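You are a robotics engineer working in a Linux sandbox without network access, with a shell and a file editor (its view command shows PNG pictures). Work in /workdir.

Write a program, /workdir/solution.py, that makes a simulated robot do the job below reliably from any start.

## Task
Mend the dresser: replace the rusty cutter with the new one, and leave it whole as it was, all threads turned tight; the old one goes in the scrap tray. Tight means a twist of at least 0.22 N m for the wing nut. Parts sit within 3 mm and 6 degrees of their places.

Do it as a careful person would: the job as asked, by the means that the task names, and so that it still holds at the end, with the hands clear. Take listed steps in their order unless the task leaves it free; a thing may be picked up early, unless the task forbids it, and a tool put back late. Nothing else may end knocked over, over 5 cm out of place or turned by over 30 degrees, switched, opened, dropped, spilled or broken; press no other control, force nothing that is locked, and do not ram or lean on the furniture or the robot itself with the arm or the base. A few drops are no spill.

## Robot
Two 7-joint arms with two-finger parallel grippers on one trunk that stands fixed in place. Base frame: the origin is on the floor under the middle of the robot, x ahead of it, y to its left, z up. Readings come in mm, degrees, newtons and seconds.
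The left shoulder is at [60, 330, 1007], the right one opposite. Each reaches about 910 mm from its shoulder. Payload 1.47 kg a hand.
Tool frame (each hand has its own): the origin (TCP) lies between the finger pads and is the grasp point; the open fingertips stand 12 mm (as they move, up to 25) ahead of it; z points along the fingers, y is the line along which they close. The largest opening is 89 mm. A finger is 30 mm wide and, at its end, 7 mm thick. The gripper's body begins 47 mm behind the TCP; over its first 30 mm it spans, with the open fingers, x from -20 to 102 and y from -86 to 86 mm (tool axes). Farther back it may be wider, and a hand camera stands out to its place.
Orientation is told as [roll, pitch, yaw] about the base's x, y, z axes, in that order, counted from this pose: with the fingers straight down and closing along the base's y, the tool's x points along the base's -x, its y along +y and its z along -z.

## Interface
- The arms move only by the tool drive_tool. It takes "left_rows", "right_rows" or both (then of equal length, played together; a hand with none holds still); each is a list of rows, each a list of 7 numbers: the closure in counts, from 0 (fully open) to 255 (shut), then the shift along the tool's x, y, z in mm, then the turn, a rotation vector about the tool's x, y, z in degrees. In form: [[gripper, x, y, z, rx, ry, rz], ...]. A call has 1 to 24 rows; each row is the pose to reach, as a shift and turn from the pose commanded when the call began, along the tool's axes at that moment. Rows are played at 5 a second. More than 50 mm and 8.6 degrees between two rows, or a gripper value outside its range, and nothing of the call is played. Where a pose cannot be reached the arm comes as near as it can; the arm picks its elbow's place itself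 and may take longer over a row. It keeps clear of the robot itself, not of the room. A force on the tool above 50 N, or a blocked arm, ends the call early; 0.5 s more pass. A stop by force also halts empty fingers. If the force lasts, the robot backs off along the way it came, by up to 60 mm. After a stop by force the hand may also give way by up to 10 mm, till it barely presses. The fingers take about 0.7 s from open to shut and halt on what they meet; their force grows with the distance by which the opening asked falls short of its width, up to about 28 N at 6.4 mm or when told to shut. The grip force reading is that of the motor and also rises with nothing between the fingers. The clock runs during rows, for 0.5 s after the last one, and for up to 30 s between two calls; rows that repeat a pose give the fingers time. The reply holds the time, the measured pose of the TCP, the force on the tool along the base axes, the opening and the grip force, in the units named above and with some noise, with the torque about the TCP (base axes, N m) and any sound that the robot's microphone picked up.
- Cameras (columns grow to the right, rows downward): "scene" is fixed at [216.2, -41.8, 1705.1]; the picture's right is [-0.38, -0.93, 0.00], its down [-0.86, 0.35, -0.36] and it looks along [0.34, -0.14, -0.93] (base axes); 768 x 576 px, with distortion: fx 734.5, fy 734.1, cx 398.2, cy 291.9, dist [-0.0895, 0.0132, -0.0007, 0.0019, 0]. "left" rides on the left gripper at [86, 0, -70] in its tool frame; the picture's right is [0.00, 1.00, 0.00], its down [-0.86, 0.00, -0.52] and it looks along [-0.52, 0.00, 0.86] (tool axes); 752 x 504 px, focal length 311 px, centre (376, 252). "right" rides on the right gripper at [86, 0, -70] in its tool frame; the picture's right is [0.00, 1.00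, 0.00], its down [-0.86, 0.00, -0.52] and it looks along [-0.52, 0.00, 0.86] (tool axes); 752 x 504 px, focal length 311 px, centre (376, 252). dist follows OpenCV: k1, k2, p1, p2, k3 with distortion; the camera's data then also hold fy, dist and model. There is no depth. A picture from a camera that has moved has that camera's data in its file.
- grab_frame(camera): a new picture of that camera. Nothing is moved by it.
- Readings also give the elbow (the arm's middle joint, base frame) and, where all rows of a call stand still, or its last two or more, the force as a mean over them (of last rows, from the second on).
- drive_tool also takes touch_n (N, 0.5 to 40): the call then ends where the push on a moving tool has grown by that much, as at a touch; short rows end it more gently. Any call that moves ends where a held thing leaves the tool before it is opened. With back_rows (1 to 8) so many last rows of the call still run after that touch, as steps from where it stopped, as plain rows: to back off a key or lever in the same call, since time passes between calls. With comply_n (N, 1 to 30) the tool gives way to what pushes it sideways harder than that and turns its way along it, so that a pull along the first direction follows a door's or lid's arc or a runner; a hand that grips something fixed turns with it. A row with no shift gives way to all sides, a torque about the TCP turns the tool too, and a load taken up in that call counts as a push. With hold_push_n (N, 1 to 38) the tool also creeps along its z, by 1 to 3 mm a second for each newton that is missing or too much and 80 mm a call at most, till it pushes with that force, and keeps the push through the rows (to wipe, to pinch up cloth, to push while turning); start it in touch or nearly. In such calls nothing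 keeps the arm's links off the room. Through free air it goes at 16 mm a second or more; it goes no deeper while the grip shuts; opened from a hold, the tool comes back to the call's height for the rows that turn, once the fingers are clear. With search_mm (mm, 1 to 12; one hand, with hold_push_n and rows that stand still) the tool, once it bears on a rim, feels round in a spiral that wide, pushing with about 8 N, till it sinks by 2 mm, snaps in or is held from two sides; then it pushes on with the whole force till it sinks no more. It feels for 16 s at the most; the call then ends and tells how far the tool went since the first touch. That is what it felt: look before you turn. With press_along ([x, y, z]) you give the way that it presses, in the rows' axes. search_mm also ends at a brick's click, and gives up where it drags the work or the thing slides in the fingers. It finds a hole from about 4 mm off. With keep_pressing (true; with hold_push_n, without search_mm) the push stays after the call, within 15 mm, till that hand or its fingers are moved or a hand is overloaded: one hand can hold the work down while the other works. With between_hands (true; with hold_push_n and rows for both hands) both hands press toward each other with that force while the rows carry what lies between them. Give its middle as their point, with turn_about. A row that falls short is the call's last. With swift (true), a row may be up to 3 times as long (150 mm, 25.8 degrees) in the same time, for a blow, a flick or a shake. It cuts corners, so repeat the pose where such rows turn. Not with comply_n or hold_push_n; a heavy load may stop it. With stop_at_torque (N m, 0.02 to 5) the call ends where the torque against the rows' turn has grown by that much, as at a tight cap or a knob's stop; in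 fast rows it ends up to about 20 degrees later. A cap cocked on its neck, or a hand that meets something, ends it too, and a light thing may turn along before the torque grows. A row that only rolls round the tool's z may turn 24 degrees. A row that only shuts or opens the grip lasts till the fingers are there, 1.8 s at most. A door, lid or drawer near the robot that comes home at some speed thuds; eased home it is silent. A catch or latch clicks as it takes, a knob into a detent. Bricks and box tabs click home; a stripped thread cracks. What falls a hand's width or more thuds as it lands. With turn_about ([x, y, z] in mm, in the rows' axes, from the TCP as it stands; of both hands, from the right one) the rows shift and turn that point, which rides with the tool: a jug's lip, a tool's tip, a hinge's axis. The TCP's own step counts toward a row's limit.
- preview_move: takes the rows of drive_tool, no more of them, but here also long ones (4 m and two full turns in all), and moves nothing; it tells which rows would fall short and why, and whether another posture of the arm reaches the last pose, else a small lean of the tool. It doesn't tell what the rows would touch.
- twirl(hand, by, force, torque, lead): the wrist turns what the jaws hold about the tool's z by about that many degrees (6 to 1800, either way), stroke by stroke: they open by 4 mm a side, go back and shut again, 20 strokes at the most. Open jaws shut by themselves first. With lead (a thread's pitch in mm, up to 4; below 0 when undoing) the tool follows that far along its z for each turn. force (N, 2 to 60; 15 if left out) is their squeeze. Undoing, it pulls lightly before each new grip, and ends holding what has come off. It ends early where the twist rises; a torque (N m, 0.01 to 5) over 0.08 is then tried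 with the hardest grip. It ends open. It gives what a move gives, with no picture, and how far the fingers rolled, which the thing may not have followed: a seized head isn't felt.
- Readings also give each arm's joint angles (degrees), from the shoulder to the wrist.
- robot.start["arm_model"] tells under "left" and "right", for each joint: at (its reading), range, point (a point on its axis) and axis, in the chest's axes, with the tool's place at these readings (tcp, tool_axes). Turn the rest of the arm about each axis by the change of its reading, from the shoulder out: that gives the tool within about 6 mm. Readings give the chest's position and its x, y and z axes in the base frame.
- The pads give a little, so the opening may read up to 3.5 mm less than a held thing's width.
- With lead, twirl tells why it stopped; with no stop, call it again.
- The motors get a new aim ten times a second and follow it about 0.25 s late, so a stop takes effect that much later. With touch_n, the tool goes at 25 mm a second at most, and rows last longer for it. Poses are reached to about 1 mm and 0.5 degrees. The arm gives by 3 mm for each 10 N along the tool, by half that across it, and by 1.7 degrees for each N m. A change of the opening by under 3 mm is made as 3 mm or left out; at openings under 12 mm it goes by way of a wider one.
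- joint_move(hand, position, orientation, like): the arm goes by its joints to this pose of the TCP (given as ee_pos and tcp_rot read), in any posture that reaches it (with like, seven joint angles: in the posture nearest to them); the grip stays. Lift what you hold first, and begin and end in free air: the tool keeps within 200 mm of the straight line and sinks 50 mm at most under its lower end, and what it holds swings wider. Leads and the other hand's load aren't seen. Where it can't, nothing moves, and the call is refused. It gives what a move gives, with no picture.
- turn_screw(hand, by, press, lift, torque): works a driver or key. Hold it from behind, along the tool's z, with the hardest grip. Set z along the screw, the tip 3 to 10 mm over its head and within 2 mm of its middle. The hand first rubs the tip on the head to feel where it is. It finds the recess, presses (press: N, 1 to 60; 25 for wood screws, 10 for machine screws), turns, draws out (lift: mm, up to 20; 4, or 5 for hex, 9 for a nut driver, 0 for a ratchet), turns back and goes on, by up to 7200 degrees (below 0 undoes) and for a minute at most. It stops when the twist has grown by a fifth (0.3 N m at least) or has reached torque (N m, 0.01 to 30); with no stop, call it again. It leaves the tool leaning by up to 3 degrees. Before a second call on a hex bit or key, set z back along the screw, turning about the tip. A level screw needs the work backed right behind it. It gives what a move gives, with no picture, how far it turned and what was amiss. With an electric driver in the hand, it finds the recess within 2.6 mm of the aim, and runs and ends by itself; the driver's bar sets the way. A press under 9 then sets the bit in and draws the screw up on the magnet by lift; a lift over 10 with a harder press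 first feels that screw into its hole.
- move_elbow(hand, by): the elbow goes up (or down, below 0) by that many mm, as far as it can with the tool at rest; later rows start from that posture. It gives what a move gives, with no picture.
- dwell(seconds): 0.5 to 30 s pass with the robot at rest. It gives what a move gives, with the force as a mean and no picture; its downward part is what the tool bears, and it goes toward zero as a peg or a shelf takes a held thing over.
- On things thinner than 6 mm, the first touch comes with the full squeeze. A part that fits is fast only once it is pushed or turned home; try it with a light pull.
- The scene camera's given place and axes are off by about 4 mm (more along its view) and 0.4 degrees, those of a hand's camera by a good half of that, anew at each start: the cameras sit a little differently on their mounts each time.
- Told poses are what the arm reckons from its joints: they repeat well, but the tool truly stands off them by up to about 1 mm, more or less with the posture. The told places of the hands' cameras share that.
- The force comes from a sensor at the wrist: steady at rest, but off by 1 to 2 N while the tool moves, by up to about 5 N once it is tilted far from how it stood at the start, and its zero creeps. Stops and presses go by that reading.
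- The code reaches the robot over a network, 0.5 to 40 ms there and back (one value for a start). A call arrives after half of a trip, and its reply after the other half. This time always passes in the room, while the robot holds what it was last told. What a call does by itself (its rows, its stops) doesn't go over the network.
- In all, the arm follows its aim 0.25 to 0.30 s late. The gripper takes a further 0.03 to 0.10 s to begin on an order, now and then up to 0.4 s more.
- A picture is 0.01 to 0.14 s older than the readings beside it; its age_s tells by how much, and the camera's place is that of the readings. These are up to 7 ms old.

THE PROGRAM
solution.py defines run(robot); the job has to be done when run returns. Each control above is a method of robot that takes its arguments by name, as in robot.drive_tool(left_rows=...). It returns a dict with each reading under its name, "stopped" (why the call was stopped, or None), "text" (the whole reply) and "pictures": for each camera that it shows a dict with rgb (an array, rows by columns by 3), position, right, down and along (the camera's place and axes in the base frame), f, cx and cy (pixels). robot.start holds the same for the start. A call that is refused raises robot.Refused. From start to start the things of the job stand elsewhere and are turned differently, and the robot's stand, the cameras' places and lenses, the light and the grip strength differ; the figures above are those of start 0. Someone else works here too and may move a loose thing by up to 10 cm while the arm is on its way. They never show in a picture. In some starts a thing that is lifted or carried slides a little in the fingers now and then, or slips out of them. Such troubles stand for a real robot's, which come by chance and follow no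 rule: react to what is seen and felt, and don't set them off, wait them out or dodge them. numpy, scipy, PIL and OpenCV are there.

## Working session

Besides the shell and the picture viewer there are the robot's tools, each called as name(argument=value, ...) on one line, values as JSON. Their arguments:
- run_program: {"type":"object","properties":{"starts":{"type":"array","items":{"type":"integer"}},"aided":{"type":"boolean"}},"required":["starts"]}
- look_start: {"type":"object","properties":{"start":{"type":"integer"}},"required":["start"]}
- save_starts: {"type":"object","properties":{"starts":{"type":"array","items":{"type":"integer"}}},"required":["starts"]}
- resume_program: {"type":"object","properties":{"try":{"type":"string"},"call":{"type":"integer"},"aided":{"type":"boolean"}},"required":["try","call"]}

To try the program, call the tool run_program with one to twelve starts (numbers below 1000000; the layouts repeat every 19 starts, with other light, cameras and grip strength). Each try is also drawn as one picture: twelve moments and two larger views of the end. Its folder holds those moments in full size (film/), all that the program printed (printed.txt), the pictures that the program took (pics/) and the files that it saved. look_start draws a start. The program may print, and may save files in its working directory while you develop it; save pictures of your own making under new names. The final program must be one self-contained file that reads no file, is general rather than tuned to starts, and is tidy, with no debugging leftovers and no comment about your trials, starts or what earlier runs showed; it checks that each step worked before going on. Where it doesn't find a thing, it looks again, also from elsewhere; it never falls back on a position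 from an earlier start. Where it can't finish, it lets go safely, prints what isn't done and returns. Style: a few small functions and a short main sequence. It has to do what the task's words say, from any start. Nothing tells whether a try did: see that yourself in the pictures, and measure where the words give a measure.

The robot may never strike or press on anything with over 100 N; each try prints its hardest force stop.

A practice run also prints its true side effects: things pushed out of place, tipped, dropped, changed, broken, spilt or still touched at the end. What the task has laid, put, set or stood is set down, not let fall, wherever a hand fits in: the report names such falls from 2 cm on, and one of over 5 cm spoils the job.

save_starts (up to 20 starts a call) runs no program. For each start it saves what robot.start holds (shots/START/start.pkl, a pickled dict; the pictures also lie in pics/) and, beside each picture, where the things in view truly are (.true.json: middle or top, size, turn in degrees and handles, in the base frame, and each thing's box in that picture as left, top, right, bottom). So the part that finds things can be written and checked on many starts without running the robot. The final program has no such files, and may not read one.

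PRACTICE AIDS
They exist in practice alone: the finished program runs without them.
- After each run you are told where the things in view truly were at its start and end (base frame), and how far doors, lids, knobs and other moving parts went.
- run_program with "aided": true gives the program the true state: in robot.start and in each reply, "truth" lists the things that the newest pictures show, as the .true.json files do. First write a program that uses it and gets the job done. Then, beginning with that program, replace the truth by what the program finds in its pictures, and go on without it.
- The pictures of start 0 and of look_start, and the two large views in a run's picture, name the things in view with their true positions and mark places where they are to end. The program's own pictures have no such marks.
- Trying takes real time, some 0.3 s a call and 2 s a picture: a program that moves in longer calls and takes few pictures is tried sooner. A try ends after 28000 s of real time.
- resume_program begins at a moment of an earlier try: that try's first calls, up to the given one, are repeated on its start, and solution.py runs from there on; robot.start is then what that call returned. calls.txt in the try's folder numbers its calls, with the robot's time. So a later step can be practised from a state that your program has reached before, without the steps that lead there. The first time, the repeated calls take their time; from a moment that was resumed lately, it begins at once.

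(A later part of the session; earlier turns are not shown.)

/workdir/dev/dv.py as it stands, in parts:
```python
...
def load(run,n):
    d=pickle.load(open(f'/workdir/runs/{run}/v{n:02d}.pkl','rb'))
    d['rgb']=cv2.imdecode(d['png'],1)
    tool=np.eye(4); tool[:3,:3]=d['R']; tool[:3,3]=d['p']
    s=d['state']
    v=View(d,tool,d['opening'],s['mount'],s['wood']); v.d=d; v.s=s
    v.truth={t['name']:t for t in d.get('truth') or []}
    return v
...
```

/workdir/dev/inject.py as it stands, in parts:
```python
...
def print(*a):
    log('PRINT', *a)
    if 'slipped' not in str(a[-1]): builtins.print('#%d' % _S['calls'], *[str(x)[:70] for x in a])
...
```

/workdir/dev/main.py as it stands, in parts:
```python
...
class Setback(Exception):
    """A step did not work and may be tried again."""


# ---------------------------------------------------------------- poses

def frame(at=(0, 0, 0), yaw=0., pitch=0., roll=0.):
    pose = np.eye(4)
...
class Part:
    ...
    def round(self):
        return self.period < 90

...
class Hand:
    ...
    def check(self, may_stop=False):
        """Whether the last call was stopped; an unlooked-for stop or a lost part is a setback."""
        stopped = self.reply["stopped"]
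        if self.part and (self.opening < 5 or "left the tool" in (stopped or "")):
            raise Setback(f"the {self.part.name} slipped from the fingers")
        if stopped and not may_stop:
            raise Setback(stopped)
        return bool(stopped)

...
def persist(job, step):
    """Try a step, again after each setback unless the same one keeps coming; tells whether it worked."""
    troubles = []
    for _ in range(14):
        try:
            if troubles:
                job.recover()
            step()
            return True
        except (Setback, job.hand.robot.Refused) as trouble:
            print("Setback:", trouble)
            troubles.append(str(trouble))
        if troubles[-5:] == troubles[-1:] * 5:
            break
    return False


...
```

run_program(starts=[212,213,214,215,216,217,218,219,220,221,222,223], aided=false)

```text
start 212: the program ran to its end; ended at 529 s after 248 calls; force stops 0; side effects: none; picture: runs/032_start212/film.png
truly, at the start (base frame, mm): new cutter middle [493.0, -265.0, 770.0], turned 41.0 degrees; side plate middle [610.0, -180.0, 828.0], turned -90.0 degrees; wing nut middle [610.0, -198.0, 842.0], turned -90.0 degrees; rusty cutter middle [610.0, -198.0, 814.0], turned -90.0 degrees; scrap tray top [649.0, -292.0, 764.0], turned 89.0 degrees; microfibre cloth middle [621.0, 229.0, 763.0], its own corners [[447.0, 390.0, 763.0], [462.0, 66.0, 764.0], [785.0, 75.0, 763.0], [770.0, 398.0, 765.0]], 100% lying open; leaflet middle [822.0, -177.0, 893.0], turned -92.0 degrees; scrap tray middle [649.0, -292.0, 774.0], turned 89.0 degrees
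truly, at the end (base frame, mm): new cutter middle [610.0, -199.0, 814.0], turned -68.0 degrees; side plate middle [610.0, -180.0, 828.0], turned -90.0 degrees; wing nut middle [610.0, -198.0, 842.0], turned -137.0 degrees; rusty cutter middle [648.0, -291.0, 774.0], turned 30.0 degrees; scrap tray top [649.0, -292.0, 764.0], turned 89.0 degrees; scrap tray middle [649.0, -292.0, 774.0], turned 89.0 degrees; leaflet middle [822.0, -177.0, 893.0], turned -92.0 degrees; microfibre cloth middle [621.0, 229.0, 763.0], its own corners [[447.0, 390.0, 763.0], [462.0, 66.0, 764.0], [785.0, 75.0, 763.0], [770.0, 398.0, 765.0]], 100% lying open
Setback: the side plate is no longer between the fingers
The dresser is mended.

start 213: the program ran to its end; ended at 547 s after 248 calls; force stops 0; side effects: none; picture: runs/032_start213/film.png
truly, at the start (base frame, mm): new cutter middle [345.0, -265.0, 770.0], turned 177.0 degrees; side plate middle [510.0, -130.0, 828.0], turned -90.0 degrees; wing nut middle [510.0, -148.0, 842.0], turned -90.0 degrees; rusty cutter middle [510.0, -148.0, 814.0], turned -90.0 degrees; scrap tray top [525.0, -265.0, 764.0], turned -172.0 degrees; scrap tray middle [525.0, -265.0, 774.0], turned -172.0 degrees; microfibre cloth middle [521.0, 279.0, 763.0], its own corners [[347.0, 440.0, 763.0], [362.0, 116.0, 764.0], [685.0, 125.0, 763.0], [670.0, 448.0, 765.0]], 100% lying open; leaflet middle [762.0, -104.0, 893.0], turned -89.0 degrees
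truly, at the end (base frame, mm): new cutter middle [510.0, -149.0, 814.0], turned 157.0 degrees; side plate middle [510.0, -130.0, 828.0], turned -90.0 degrees; wing nut middle [510.0, -148.0, 842.0], turned 26.0 degrees; rusty cutter middle [524.0, -265.0, 774.0], turned -75.0 degrees; scrap tray top [525.0, -265.0, 764.0], turned -172.0 degrees; scrap tray middle [525.0, -265.0, 774.0], turned -172.0 degrees; leaflet middle [762.0, -104.0, 893.0], turned -89.0 degrees; microfibre cloth middle [521.0, 279.0, 763.0], its own corners [[347.0, 440.0, 763.0], [362.0, 116.0, 764.0], [685.0, 125.0, 763.0], [670.0, 448.0, 765.0]], 100% lying open
The dresser is mended.

start 214: the program ran to its end; ended at 498 s after 234 calls; force stops 0; side effects: none; picture: runs/032_start214/film.png
truly, at the start (base frame, mm): new cutter middle [490.0, -354.0, 770.0], turned 25.0 degrees; side plate middle [560.0, -180.0, 828.0], turned -90.0 degrees; wing nut middle [560.0, -198.0, 842.0], turned -90.0 degrees; rusty cutter middle [560.0, -198.0, 814.0], turned -90.0 degrees; scrap tray top [444.0, -192.0, 764.0], turned -80.0 degrees; scrap tray middle [444.0, -192.0, 774.0], turned -80.0 degrees; microfibre cloth middle [571.0, 229.0, 763.0], its own corners [[397.0, 390.0, 763.0], [412.0, 66.0, 764.0], [735.0, 75.0, 763.0], [720.0, 398.0, 765.0]], 100% lying open
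truly, at the end (base frame, mm): new cutter middle [560.0, -198.0, 814.0], turned 90.0 degrees; side plate middle [560.0, -180.0, 828.0], turned -90.0 degrees; wing nut middle [560.0, -198.0, 842.0], turned 49.0 degrees; rusty cutter middle [445.0, -193.0, 774.0], turned -135.0 degrees; scrap tray top [444.0, -192.0, 764.0], turned -80.0 degrees; scrap tray middle [444.0, -192.0, 774.0], turned -80.0 degrees; leaflet middle [750.0, -192.0, 893.0], turned -94.0 degrees; microfibre cloth middle [571.0, 229.0, 763.0], its own corners [[397.0, 390.0, 763.0], [412.0, 66.0, 764.0], [735.0, 75.0, 763.0], [720.0, 398.0, 765.0]], 100% lying open
The dresser is mended.

start 215: the program ran to its end; ended at 494 s after 235 calls; force stops 0; side effects: none; picture: runs/032_start215/film.png
truly, at the start (base frame, mm): new cutter middle [448.0, -211.0, 770.0], turned 5.0 degrees; side plate middle [610.0, -180.0, 828.0], turned -90.0 degrees; wing nut middle [610.0, -198.0, 842.0], turned -90.0 degrees; rusty cutter middle [610.0, -198.0, 814.0], turned -90.0 degrees; scrap tray top [600.0, -296.0, 764.0], turned -21.0 degrees; scrap tray middle [600.0, -296.0, 774.0], turned -21.0 degrees; microfibre cloth middle [621.0, 229.0, 763.0], its own corners [[447.0, 390.0, 763.0], [462.0, 66.0, 764.0], [785.0, 75.0, 763.0], [770.0, 398.0, 765.0]], 100% lying open
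truly, at the end (base frame, mm): new cutter middle [610.0, -198.0, 814.0], turned 22.0 degrees; side plate middle [610.0, -180.0, 828.0], turned -90.0 degrees; wing nut middle [610.0, -198.0, 842.0], turned 47.0 degrees; rusty cutter middle [599.0, -296.0, 774.0], turned -120.0 degrees; scrap tray top [600.0, -296.0, 764.0], turned -21.0 degrees; scrap tray middle [600.0, -296.0, 774.0], turned -21.0 degrees; leaflet middle [879.0, -184.0, 893.0], turned -89.0 degrees; microfibre cloth middle [621.0, 229.0, 763.0], its own corners [[447.0, 390.0, 763.0], [462.0, 66.0, 764.0], [785.0, 75.0, 763.0], [770.0, 398.0, 765.0]], 100% lying open
The dresser is mended.

start 216: the program ran to its end; ended at 501 s after 239 calls; force stops 0; side effects: none; picture: runs/032_start216/film.png
truly, at the start (base frame, mm): new cutter middle [545.0, -94.0, 770.0], turned -84.0 degrees; side plate middle [610.0, -180.0, 828.0], turned -90.0 degrees; wing nut middle [610.0, -198.0, 842.0], turned -90.0 degrees; rusty cutter middle [610.0, -198.0, 814.0], turned -90.0 degrees; scrap tray top [635.0, -312.0, 764.0], turned -90.0 degrees; microfibre cloth middle [621.0, 229.0, 763.0], its own corners [[447.0, 390.0, 763.0], [462.0, 66.0, 764.0], [785.0, 75.0, 763.0], [770.0, 398.0, 765.0]], 100% lying open; scrap tray middle [635.0, -312.0, 774.0], turned -90.0 degrees
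truly, at the end (base frame, mm): new cutter middle [610.0, -198.0, 814.0], turned 0.0 degrees; side plate middle [610.0, -180.0, 828.0], turned -90.0 degrees; wing nut middle [610.0, -198.0, 842.0], turned 40.0 degrees; rusty cutter middle [634.0, -311.0, 774.0], turned -180.0 degrees; scrap tray top [635.0, -312.0, 764.0], turned -90.0 degrees; scrap tray middle [635.0, -312.0, 774.0], turned -90.0 degrees; leaflet middle [826.0, -182.0, 893.0], turned -86.0 degrees; microfibre cloth middle [621.0, 229.0, 763.0], its own corners [[447.0, 390.0, 763.0], [462.0, 66.0, 764.0], [785.0, 75.0, 763.0], [770.0, 398.0, 765.0]], 100% lying open
The dresser is mended.

start 217: the program ran to its end; ended at 492 s after 238 calls; force stops 0; side effects: none; picture: runs/032_start217/film.png
truly, at the start (base frame, mm): new cutter middle [617.0, -172.0, 770.0], turned 61.0 degrees; side plate middle [710.0, -130.0, 828.0], turned -90.0 degrees; wing nut middle [710.0, -148.0, 842.0], turned -90.0 degrees; rusty cutter middle [710.0, -148.0, 814.0], turned -90.0 degrees; scrap tray top [720.0, -233.0, 764.0], turned 173.0 degrees; scrap tray middle [720.0, -233.0, 774.0], turned 173.0 degrees
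truly, at the end (base frame, mm): new cutter middle [710.0, -148.0, 814.0], turned 22.0 degrees; side plate middle [710.0, -130.0, 828.0], turned -90.0 degrees; wing nut middle [710.0, -148.0, 842.0], turned 43.0 degrees; rusty cutter middle [721.0, -233.0, 774.0], turned -90.0 degrees; scrap tray top [720.0, -233.0, 764.0], turned 173.0 degrees; scrap tray middle [720.0, -233.0, 774.0], turned 173.0 degrees; leaflet middle [946.0, -142.0, 893.0], turned -86.0 degrees; microfibre cloth middle [721.0, 279.0, 763.0], its own corners [[547.0, 440.0, 763.0], [562.0, 116.0, 764.0], [885.0, 125.0, 763.0], [870.0, 448.0, 765.0]], 100% lying open
The dresser is mended.

start 218: the program ran to its end; ended at 516 s after 245 calls; force stops 0; side effects: none; picture: runs/032_start218/film.png
truly, at the start (base frame, mm): new cutter middle [429.0, -345.0, 770.0], turned -68.0 degrees; side plate middle [560.0, -230.0, 828.0], turned -90.0 degrees; wing nut middle [560.0, -248.0, 842.0], turned -90.0 degrees; rusty cutter middle [560.0, -248.0, 814.0], turned -90.0 degrees; scrap tray top [587.0, -332.0, 764.0], turned -90.0 degrees; microfibre cloth middle [571.0, 179.0, 763.0], its own corners [[397.0, 340.0, 763.0], [412.0, 16.0, 764.0], [735.0, 25.0, 763.0], [720.0, 348.0, 765.0]], 100% lying open; scrap tray middle [587.0, -332.0, 774.0], turned -90.0 degrees
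truly, at the end (base frame, mm): new cutter middle [560.0, -249.0, 814.0], turned 0.0 degrees; side plate middle [560.0, -231.0, 828.0], turned -90.0 degrees; wing nut middle [560.0, -248.0, 842.0], turned 42.0 degrees; rusty cutter middle [586.0, -332.0, 774.0], turned 150.0 degrees; scrap tray top [587.0, -332.0, 764.0], turned -90.0 degrees; scrap tray middle [587.0, -332.0, 774.0], turned -90.0 degrees; leaflet middle [789.0, -241.0, 893.0], turned -90.0 degrees; microfibre cloth middle [571.0, 179.0, 763.0], its own corners [[397.0, 340.0, 763.0], [412.0, 16.0, 764.0], [735.0, 25.0, 763.0], [720.0, 348.0, 765.0]], 100% lying open
Setback: something is under the hand
The dresser is mended.

start 219: the program ran to its end; ended at 519 s after 237 calls; force stops 0; side effects: none; picture: runs/032_start219/film.png
truly, at the start (base frame, mm): new cutter middle [522.0, -255.0, 770.0], turned -172.0 degrees; side plate middle [610.0, -180.0, 828.0], turned -90.0 degrees; wing nut middle [610.0, -198.0, 842.0], turned -90.0 degrees; rusty cutter middle [610.0, -198.0, 814.0], turned -90.0 degrees; scrap tray top [635.0, -312.0, 764.0], turned -90.0 degrees; scrap tray middle [635.0, -312.0, 774.0], turned -90.0 degrees
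truly, at the end (base frame, mm): new cutter middle [610.0, -198.0, 814.0], turned -90.0 degrees; side plate middle [610.0, -180.0, 828.0], turned -90.0 degrees; wing nut middle [610.0, -198.0, 842.0], turned 47.0 degrees; rusty cutter middle [634.0, -313.0, 774.0], turned -180.0 degrees; scrap tray top [635.0, -312.0, 764.0], turned -90.0 degrees; scrap tray middle [635.0, -312.0, 774.0], turned -90.0 degrees; leaflet middle [856.0, -188.0, 893.0], turned -91.0 degrees; microfibre cloth middle [621.0, 229.0, 763.0], its own corners [[447.0, 390.0, 763.0], [462.0, 66.0, 764.0], [785.0, 75.0, 763.0], [770.0, 398.0, 765.0]], 100% lying open
The dresser is mended.

start 220: the program ran to its end; ended at 518 s after 241 calls; force stops 0; side effects: none; picture: runs/032_start220/film.png
truly, at the start (base frame, mm): new cutter middle [530.0, -132.0, 770.0], turned -134.0 degrees; side plate middle [610.0, -180.0, 828.0], turned -90.0 degrees; wing nut middle [610.0, -198.0, 842.0], turned -90.0 degrees; rusty cutter middle [610.0, -198.0, 814.0], turned -90.0 degrees; scrap tray top [620.0, -291.0, 764.0], turned -158.0 degrees; scrap tray middle [620.0, -291.0, 774.0], turned -158.0 degrees; microfibre cloth middle [621.0, 229.0, 763.0], its own corners [[447.0, 390.0, 763.0], [462.0, 66.0, 764.0], [785.0, 75.0, 763.0], [770.0, 398.0, 765.0]], 100% lying open
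truly, at the end (base frame, mm): new cutter middle [610.0, -198.0, 814.0], turned -23.0 degrees; side plate middle [610.0, -180.0, 828.0], turned -90.0 degrees; wing nut middle [610.0, -198.0, 842.0], turned 47.0 degrees; rusty cutter middle [621.0, -289.0, 774.0], turned 105.0 degrees; scrap tray top [620.0, -291.0, 764.0], turned -158.0 degrees; scrap tray middle [620.0, -291.0, 774.0], turned -158.0 degrees; leaflet middle [844.0, -181.0, 893.0], turned -97.0 degrees; microfibre cloth middle [621.0, 229.0, 763.0], its own corners [[447.0, 390.0, 763.0], [462.0, 66.0, 764.0], [785.0, 75.0, 763.0], [770.0, 398.0, 765.0]], 100% lying open
The dresser is mended.

start 221: the program ran to its end; ended at 508 s after 237 calls; force stops 0; side effects: none; picture: runs/032_start221/film.png
truly, at the start (base frame, mm): new cutter middle [370.0, -291.0, 770.0], turned 131.0 degrees; side plate middle [510.0, -230.0, 828.0], turned -90.0 degrees; wing nut middle [510.0, -248.0, 842.0], turned -90.0 degrees; rusty cutter middle [510.0, -248.0, 814.0], turned -90.0 degrees; scrap tray top [517.0, -373.0, 764.0], turned 137.0 degrees; scrap tray middle [517.0, -373.0, 774.0], turned 137.0 degrees
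truly, at the end (base frame, mm): new cutter middle [510.0, -248.0, 814.0], turned 180.0 degrees; side plate middle [510.0, -231.0, 828.0], turned -90.0 degrees; wing nut middle [510.0, -248.0, 842.0], turned 43.0 degrees; rusty cutter middle [518.0, -373.0, 774.0], turned -135.0 degrees; scrap tray top [517.0, -373.0, 764.0], turned 137.0 degrees; scrap tray middle [517.0, -373.0, 774.0], turned 137.0 degrees; leaflet middle [730.0, -205.0, 893.0], turned -84.0 degrees; microfibre cloth middle [521.0, 179.0, 763.0], its own corners [[347.0, 340.0, 763.0], [362.0, 16.0, 764.0], [685.0, 25.0, 763.0], [670.0, 348.0, 765.0]], 100% lying open; charger clip jaw middle [610.0, 420.0, 772.0], turned to -0.0 degrees (shut 0.0, open 22.0)
truly, parts that move: charger clip jaw turns from 0 (shut) to 22 (open) degrees: -0 at the start, -0 to -0 on the way, -0 at the end
The dresser is mended.

start 222: the program ran to its end; ended at 720 s after 313 calls; force stops 0; side effects: none; picture: runs/032_start222/film.png
truly, at the start (base frame, mm): new cutter middle [674.0, -160.0, 770.0], turned -146.0 degrees; side plate middle [610.0, -130.0, 828.0], turned -90.0 degrees; wing nut middle [610.0, -148.0, 842.0], turned -90.0 degrees; rusty cutter middle [610.0, -148.0, 814.0], turned -90.0 degrees; scrap tray top [612.0, -276.0, 764.0], turned -106.0 degrees; scrap tray middle [612.0, -276.0, 774.0], turned -106.0 degrees
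truly, at the end (base frame, mm): new cutter middle [610.0, -149.0, 814.0], turned 157.0 degrees; side plate middle [610.0, -130.0, 828.0], turned -90.0 degrees; wing nut middle [610.0, -148.0, 842.0], turned -131.0 degrees; rusty cutter middle [614.0, -277.0, 774.0], turned 154.0 degrees; scrap tray top [612.0, -276.0, 764.0], turned -106.0 degrees; scrap tray middle [612.0, -276.0, 774.0], turned -106.0 degrees; leaflet middle [823.0, -123.0, 893.0], turned -89.0 degrees; microfibre cloth middle [621.0, 279.0, 763.0], its own corners [[447.0, 440.0, 763.0], [462.0, 116.0, 764.0], [785.0, 125.0, 763.0], [770.0, 448.0, 765.0]], 100% lying open
Setback: the side plate slipped from the fingers
Setback: the side plate slipped from the fingers
Setback: the side plate slipped from the fingers
Setback: the side plate slipped from the fingers
Setback: the side plate slipped from the fingers
Setback: the wing nut is no longer between the fingers
The dresser is mended.

start 223: the program ran to its end; ended at 472 s after 230 calls; force stops 0; side effects: none; picture: runs/032_start223/film.png
truly, at the start (base frame, mm): new cutter middle [413.0, -117.0, 770.0], turned -146.0 degrees; side plate middle [510.0, -130.0, 828.0], turned -90.0 degrees; wing nut middle [510.0, -148.0, 842.0], turned -90.0 degrees; rusty cutter middle [510.0, -148.0, 814.0], turned -90.0 degrees; scrap tray top [436.0, -275.0, 764.0], turned 8.0 degrees; scrap tray middle [436.0, -275.0, 774.0], turned 8.0 degrees
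truly, at the end (base frame, mm): new cutter middle [510.0, -148.0, 814.0], turned 180.0 degrees; side plate middle [510.0, -130.0, 828.0], turned -90.0 degrees; wing nut middle [510.0, -148.0, 842.0], turned -135.0 degrees; rusty cutter middle [435.0, -275.0, 774.0], turned -75.0 degrees; scrap tray top [436.0, -275.0, 764.0], turned 8.0 degrees; scrap tray middle [436.0, -275.0, 774.0], turned 8.0 degrees; leaflet middle [739.0, -137.0, 893.0], turned -92.0 degrees; microfibre cloth middle [521.0, 279.0, 763.0], its own corners [[347.0, 440.0, 763.0], [362.0, 116.0, 764.0], [685.0, 125.0, 763.0], [670.0, 448.0, 765.0]], 100% lying open
The dresser is mended.
```

```bash
cd /workdir/dev; cat main.py hooks.py > ../solution.py; cat lg.py
```

```text
import sys,re
run=sys.argv[1]; a=int(sys.argv[2]); b=int(sys.argv[3]); pat=sys.argv[4] if len(sys.argv)>4 else None
for l in open(f'/workdir/runs/{run}/log.txt'):
    m=re.match(r'\s*[\d.]+ #(\d+)',l)
    if m and a<=int(m.group(1))<=b:
        l=l.rstrip()
        if 'PIC' in l and pat:
            head=re.match(r'.*?PIC \d+ \[.*?\] \[.*?\]',l).group(0); l=head+' '+' '.join(x for x in re.findall(r'(?:new |side|wing|rust|scra)\[.*?\]/\S+',l) if any(x.startswith(p) for p in pat.split(',')))
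        if pat and ('< match' in l or '< detect' in l) and not any(p in l for p in pat.split(',')): continue
        l=re.sub(r'stopped in row (\d+) \(right hand\):',r'STOP\1',l); l=re.sub(r'\.0\b','',l); l=re.sub(r' +',' ',l).replace(', ',',')
        print(l[:230])
```

run_program(starts=[222,218], aided=true)

```text
start 222: the program ran to its end; ended at 484 s after 233 calls; force stops 0; side effects: none; picture: runs/033_start222/film.png
truly, at the start (base frame, mm): new cutter middle [674.0, -160.0, 770.0], turned -146.0 degrees; side plate middle [610.0, -130.0, 828.0], turned -90.0 degrees; wing nut middle [610.0, -148.0, 842.0], turned -90.0 degrees; rusty cutter middle [610.0, -148.0, 814.0], turned -90.0 degrees; scrap tray top [612.0, -276.0, 764.0], turned -106.0 degrees; scrap tray middle [612.0, -276.0, 774.0], turned -106.0 degrees
truly, at the end (base frame, mm): new cutter middle [610.0, -148.0, 814.0], turned 157.0 degrees; side plate middle [610.0, -131.0, 828.0], turned -90.0 degrees; wing nut middle [610.0, -148.0, 842.0], turned -134.0 degrees; rusty cutter middle [615.0, -278.0, 774.0], turned 165.0 degrees; scrap tray top [612.0, -276.0, 764.0], turned -106.0 degrees; scrap tray middle [612.0, -276.0, 774.0], turned -106.0 degrees; leaflet middle [823.0, -123.0, 893.0], turned -89.0 degrees; microfibre cloth middle [621.0, 279.0, 763.0], its own corners [[447.0, 440.0, 763.0], [462.0, 116.0, 764.0], [785.0, 125.0, 763.0], [770.0, 448.0, 765.0]], 100% lying open
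t=484 #233 The dresser is mended.

start 218: the program ran to its end; ended at 502 s after 239 calls; force stops 0; side effects: none; picture: runs/033_start218/film.png
truly, at the start (base frame, mm): new cutter middle [429.0, -345.0, 770.0], turned -68.0 degrees; side plate middle [560.0, -230.0, 828.0], turned -90.0 degrees; wing nut middle [560.0, -248.0, 842.0], turned -90.0 degrees; rusty cutter middle [560.0, -248.0, 814.0], turned -90.0 degrees; scrap tray top [587.0, -332.0, 764.0], turned -90.0 degrees; microfibre cloth middle [571.0, 179.0, 763.0], its own corners [[397.0, 340.0, 763.0], [412.0, 16.0, 764.0], [735.0, 25.0, 763.0], [720.0, 348.0, 765.0]], 100% lying open; scrap tray middle [587.0, -332.0, 774.0], turned -90.0 degrees
truly, at the end (base frame, mm): new cutter middle [560.0, -249.0, 814.0], turned 68.0 degrees; side plate middle [559.0, -231.0, 828.0], turned -90.0 degrees; wing nut middle [560.0, -248.0, 842.0], turned 43.0 degrees; rusty cutter middle [586.0, -331.0, 774.0], turned 150.0 degrees; scrap tray top [587.0, -332.0, 764.0], turned -90.0 degrees; scrap tray middle [587.0, -332.0, 774.0], turned -90.0 degrees; leaflet middle [789.0, -241.0, 893.0], turned -90.0 degrees; microfibre cloth middle [571.0, 179.0, 763.0], its own corners [[397.0, 340.0, 763.0], [412.0, 16.0, 764.0], [735.0, 25.0, 763.0], [720.0, 348.0, 765.0]], 100% lying open
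t=501 #239 The dresser is mended.
```

```bash
cd /workdir; cp dev/main.py solution.py; python - <<'EOF'
import cv2, numpy as np, glob, json
fs = sorted(glob.glob('runs/032_start222/pics/*_right.png'))
print(len(fs), [f.split('/')[-1][:3] for f in fs])
ims=[]
for f in fs[6:]:
    j=json.load(open(f[:-4]+'.json'))
    i = cv2.resize(cv2.imread(f)[40:440, 126:626], (300,240), interpolation=cv2.INTER_AREA)
    cv2.putText(i, f.split('/')[-1][:3]+' '+str([round(x) for x in j['position']]), (5, 16), 0, .5, (0, 255, 255), 1); ims.append(i)
while len(ims)%6: ims.append(np.zeros_like(ims[0]))
cv2.imwrite('/tmp/v.png', np.vstack([np.hstack(ims[n:n+6]) for n in range(0,len(ims),6)]))
EOF
head -3 runs/032_start222/calls.txt; awk '$1>=70 && $1<=235 {printf "%s:%s:%s ", $1,int($2),substr($4,1,1)}' runs/032_start222/calls.txt
```

```text
40 ['000', '005', '007', '010', '022', '024', '119', '132', '133', '143', '151', '154', '159', '165', '172', '174', '189', '192', '195', '204', '206', '218', '221', '224', '232', '234', '237', '243', '248', '250', '255', '259', '261', '273', '275', '280', '285', '292', '360', '361']
1 2.8 s drive_tool
2 3.8 s drive_tool
3 10.6 s joint_move
70:141:d 71:142:d 72:144:d 73:146:d 74:147:d 75:148:d 76:151:d 77:152:d 78:154:d 79:156:d 80:157:d 81:158:d 82:160:d 83:162:d 84:164:d 85:165:d 86:166:d 87:168:d 88:175:d 89:178:d 90:183:d 91:184:d 92:185:d 93:187:d 94:187:g 95:190:j 96:191:d 97:194:d 98:195:d 99:197:d 100:202:d 101:203:d 102:204:d 103:205:j 104:207:d 105:207:g 106:213:g 107:219:j 108:221:d 109:224:d 110:226:d 111:229:d 112:236:d 113:238:d 114:238:g 115:241:d 116:243:d 117:247:d 118:248:d 119:249:d 120:251:d 121:251:g 122:260:j 123:261:j 124:261:g 125:268:j 126:269:d 127:274:d 128:274:g 129:276:d 130:278:d 131:285:d 132:287:d 133:287:g 134:290:d 135:293:d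 136:303:d 137:304:d 138:306:d 139:306:g 140:313:j 141:313:g 142:320:j 143:321:d 144:326:d 145:328:d 146:332:d 147:338:d 148:339:d 149:340:d 150:342:d 151:344:d 152:346:j 153:348:d 154:348:g 155:356:j 156:356:g 157:360:d 158:365:d 159:365:g 160:369:d 161:371:d 162:375:d 163:376:d 164:378:d 165:379:j 166:380:d 167:380:g 168:387:j 169:387:g 170:390:j 171:391:d 172:397:d 173:398:d 174:401:d 175:404:d 176:409:d 177:410:d 178:412:d 179:413:d 180:413:g 181:424:j 182:424:g 183:429:d 184:434:d 185:434:g 186:439:d 187:441:d 188:442:d 189:444:d 190:446:j 191:447:d 192:447:g 193:457:j 194:457:g 195:462:d 196:467:d 197:467:g 198:472:d 199:474:d 200:482:d 201:484:d 202:484:g 203:486:d 204:489:d 205:491:d 206:492:d 207:492:g 208:495:j 209:495:g 210:497:j 211:498:d 212:503:d 213:503:g 214:509:d 215:511:j 216:512:d 217:512:g 218:519:j 219:519:g 220:523:j 221:524:d 222:529:d 223:530:d 224:533:d 225:537:d 226:542:d 227:543:d 228:544:d 229:546:d 230:546:g 231:551:j 232:551:g 233:555:j 234:556:d 235:561:d 
```

View /tmp/v.png

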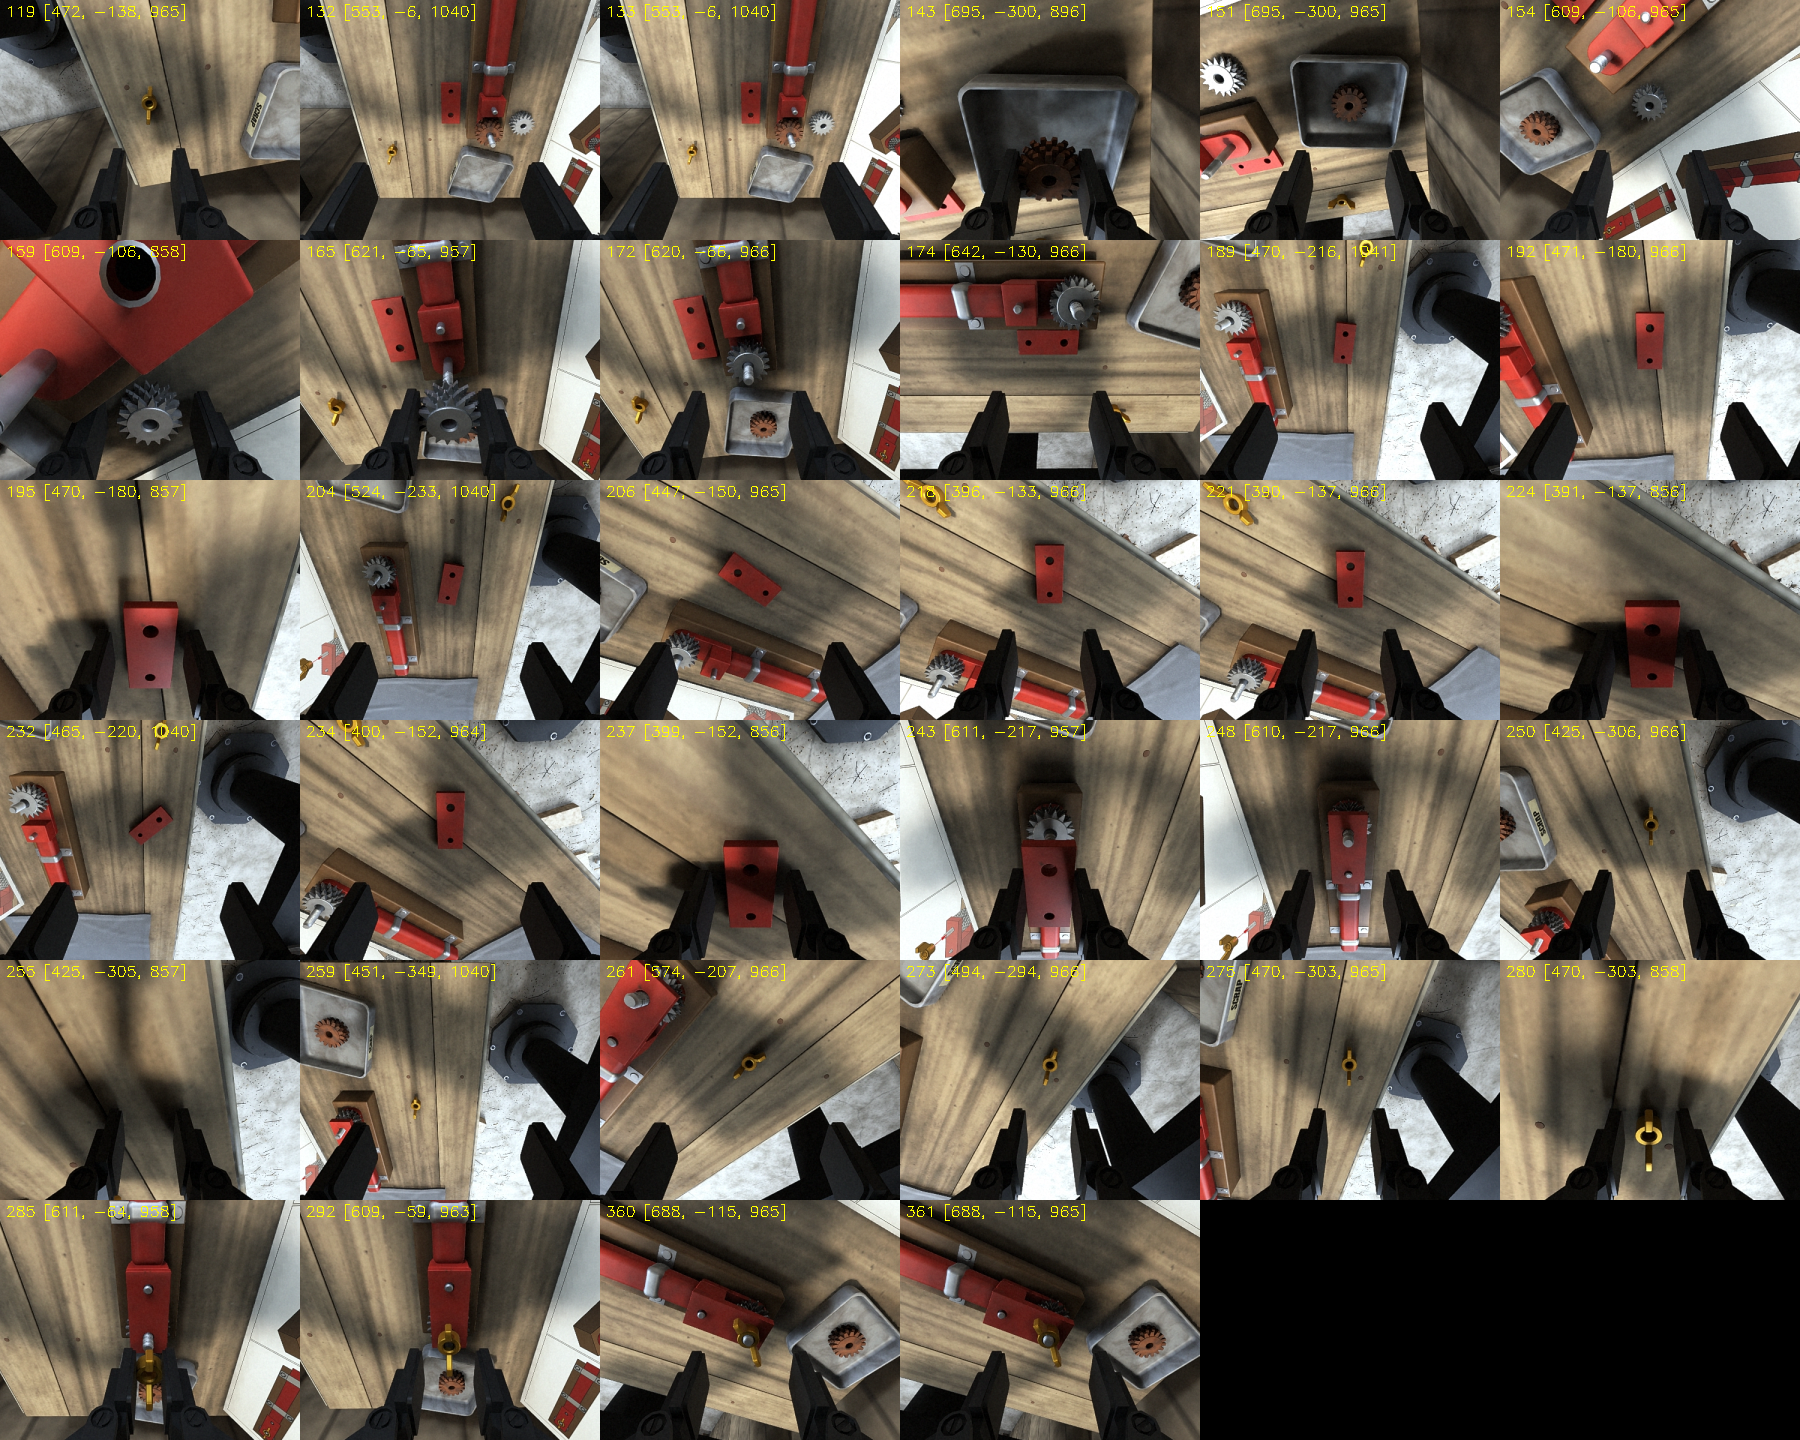

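```bash
cd /workdir; cat > dev/mos.py <<'EOF'
import cv2, numpy as np, glob, json, sys
fs = sorted(glob.glob(f'/workdir/runs/{sys.argv[1]}/pics/*_right.png'))
ims=[]
for f in fs[6:]:
    j=json.load(open(f[:-4]+'.json'))
    i = cv2.resize(cv2.imread(f)[40:440, 126:626], (300,240), interpolation=cv2.INTER_AREA)
    cv2.putText(i, f.split('/')[-1][:3]+' '+str([round(x) for x in j['position']]), (5, 16), 0, .5, (0, 255, 255), 1); ims.append(i)
while len(ims)%6: ims.append(np.zeros_like(ims[0]))
cv2.imwrite('/tmp/v.png', np.vstack([np.hstack(ims[n:n+6]) for n in range(0,len(ims),6)]))
EOF
python dev/mos.py 032_start218;  awk '$1>=88 && $1<=190 {printf "%s:%s:%s ", $1,int($2),substr($4,1,1)}' runs/032_start218/calls.txt
```

```text
88:177:d 89:180:d 90:185:d 91:186:d 92:187:d 93:189:d 94:189:g 95:191:j 96:193:d 97:195:d 98:196:d 99:198:d 100:206:d 101:211:d 102:215:d 103:216:d 104:218:d 105:219:d 106:219:g 107:221:g 108:224:j 109:226:d 110:229:d 111:230:d 112:233:d 113:240:d 114:241:d 115:241:g 116:243:d 117:245:d 118:249:d 119:251:d 120:252:d 121:254:d 122:254:g 123:257:j 124:257:g 125:260:j 126:261:d 127:266:d 128:267:d 129:270:d 130:272:j 131:272:g 132:279:j 133:279:g 134:283:j 135:288:d 136:288:g 137:291:d 138:293:d 139:301:d 140:302:d 141:302:g 142:305:d 143:310:d 144:312:d 145:313:d 146:315:d 147:315:g 148:318:j 149:318:g 150:321:j 151:322:d 152:327:d 153:327:g 154:329:d 155:331:d 156:338:d 157:343:d 158:343:g 159:345:d 160:348:d 161:350:d 162:351:d 163:351:g 164:354:j 165:354:g 166:356:d 167:361:d 168:361:g 169:363:d 170:365:d 171:372:d 172:374:d 173:374:g 174:376:d 175:379:d 176:380:d 177:381:d 178:381:g 179:382:j 180:384:d 181:385:d 182:387:d 183:391:d 184:392:d 185:394:d 186:396:d 187:399:d 188:401:d 189:403:d 190:405:d 
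```

View /tmp/v.png

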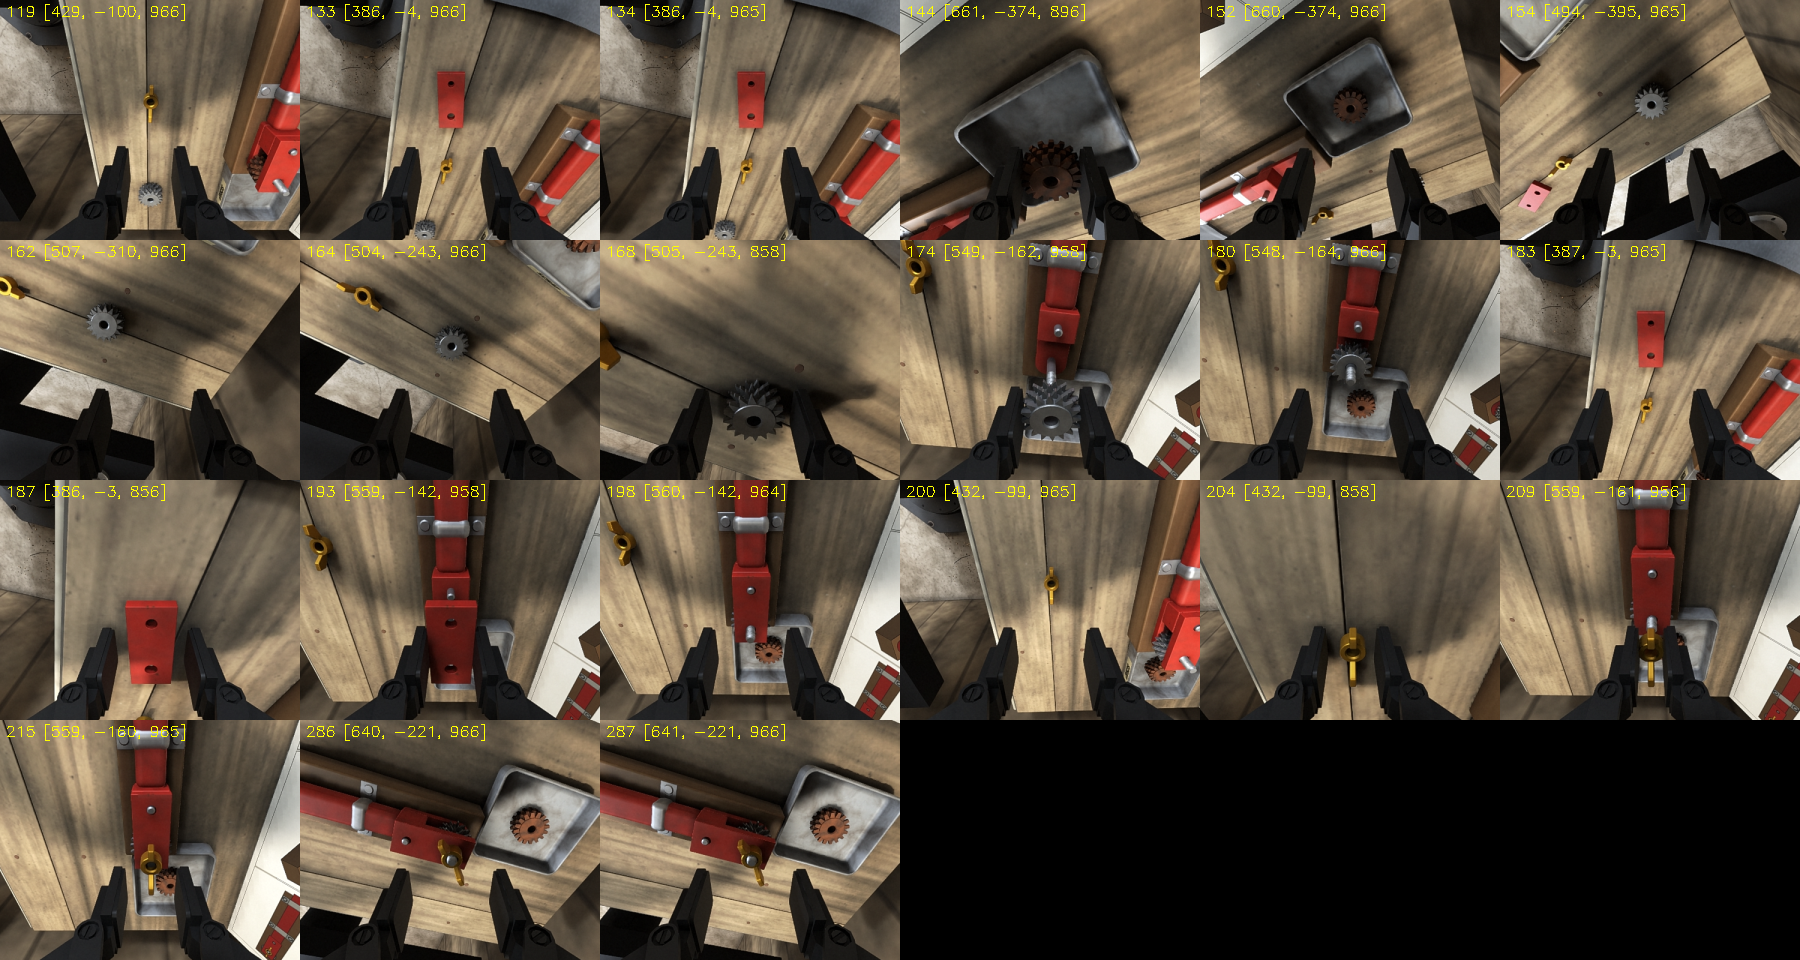

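```bash
cd /workdir/dev; python - <<'EOF'
s=open('main.py').read()
def rep(a,b):
    global s
    assert s.count(a)==1,a
    s=s.replace(a,b)
rep('''    """A step did not work and may be tried again."""
''','''    """A step did not work and may be tried again."""


class Slip(Setback):
    """A part left the fingers, which may happen by chance on any try."""
''')
rep('''raise Setback(f"the {self.part.name} slipped from the fingers")''','''raise Slip(f"the {self.part.name} slipped from the fingers")''')
rep('''    """Try a step, again after each setback unless the same one keeps coming; tells whether it worked."""
    troubles = []
    for _ in range(14):
''','''    """Try a step, again after each setback unless the same one, not a slip, keeps coming; tells whether it worked."""
    troubles = []
    for _ in range(20):
''')
rep('''            troubles.append(str(trouble))
        if troubles[-5:] == troubles[-1:] * 5:
            break
''','''            troubles.append(str(trouble))
            if troubles[-5:] == troubles[-1:] * 5 and not isinstance(trouble, Slip):
                break
''')
open('main.py','w').write(s)
EOF
awk 'length>120' main.py | wc -l; cp main.py main_v7.py; cp main.py ../solution.py; tail -36 main.py
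```

```text
0
        raise Setback("the wing nut does not get tight")


def persist(job, step):
    """Try a step, again after each setback unless the same one, not a slip, keeps coming; tells whether it worked."""
    troubles = []
    for _ in range(20):
        try:
            if troubles:
                job.recover()
            step()
            return True
        except (Setback, job.hand.robot.Refused) as trouble:
            print("Setback:", trouble)
            troubles.append(str(trouble))
            if troubles[-5:] == troubles[-1:] * 5 and not isinstance(trouble, Slip):
                break
    return False


def run(robot):
    job = Job(robot)
    plan = [("find the dresser, the new cutter and the tray", job.survey),
            ("take the wing nut off", lambda: job.lay_aside(NUT)),
            ("take the side plate off", lambda: job.lay_aside(PLATE)),
            ("put the rusty cutter in the scrap tray", job.scrap),
            ("fit the new cutter", lambda: job.mount(NEW)),
            ("put the side plate back", lambda: job.mount(PLATE)),
            ("screw the wing nut on tight", job.screw_on),
            ("see that the rusty cutter is still in the tray", job.scrap)]
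    for index, (_, step) in enumerate(plan):
        if not persist(job, step):
            persist(job, job.recover)
            print("Not done:", "; ".join(name for name, _ in plan[index:]))
            return
    print("The dresser is mended.")
```

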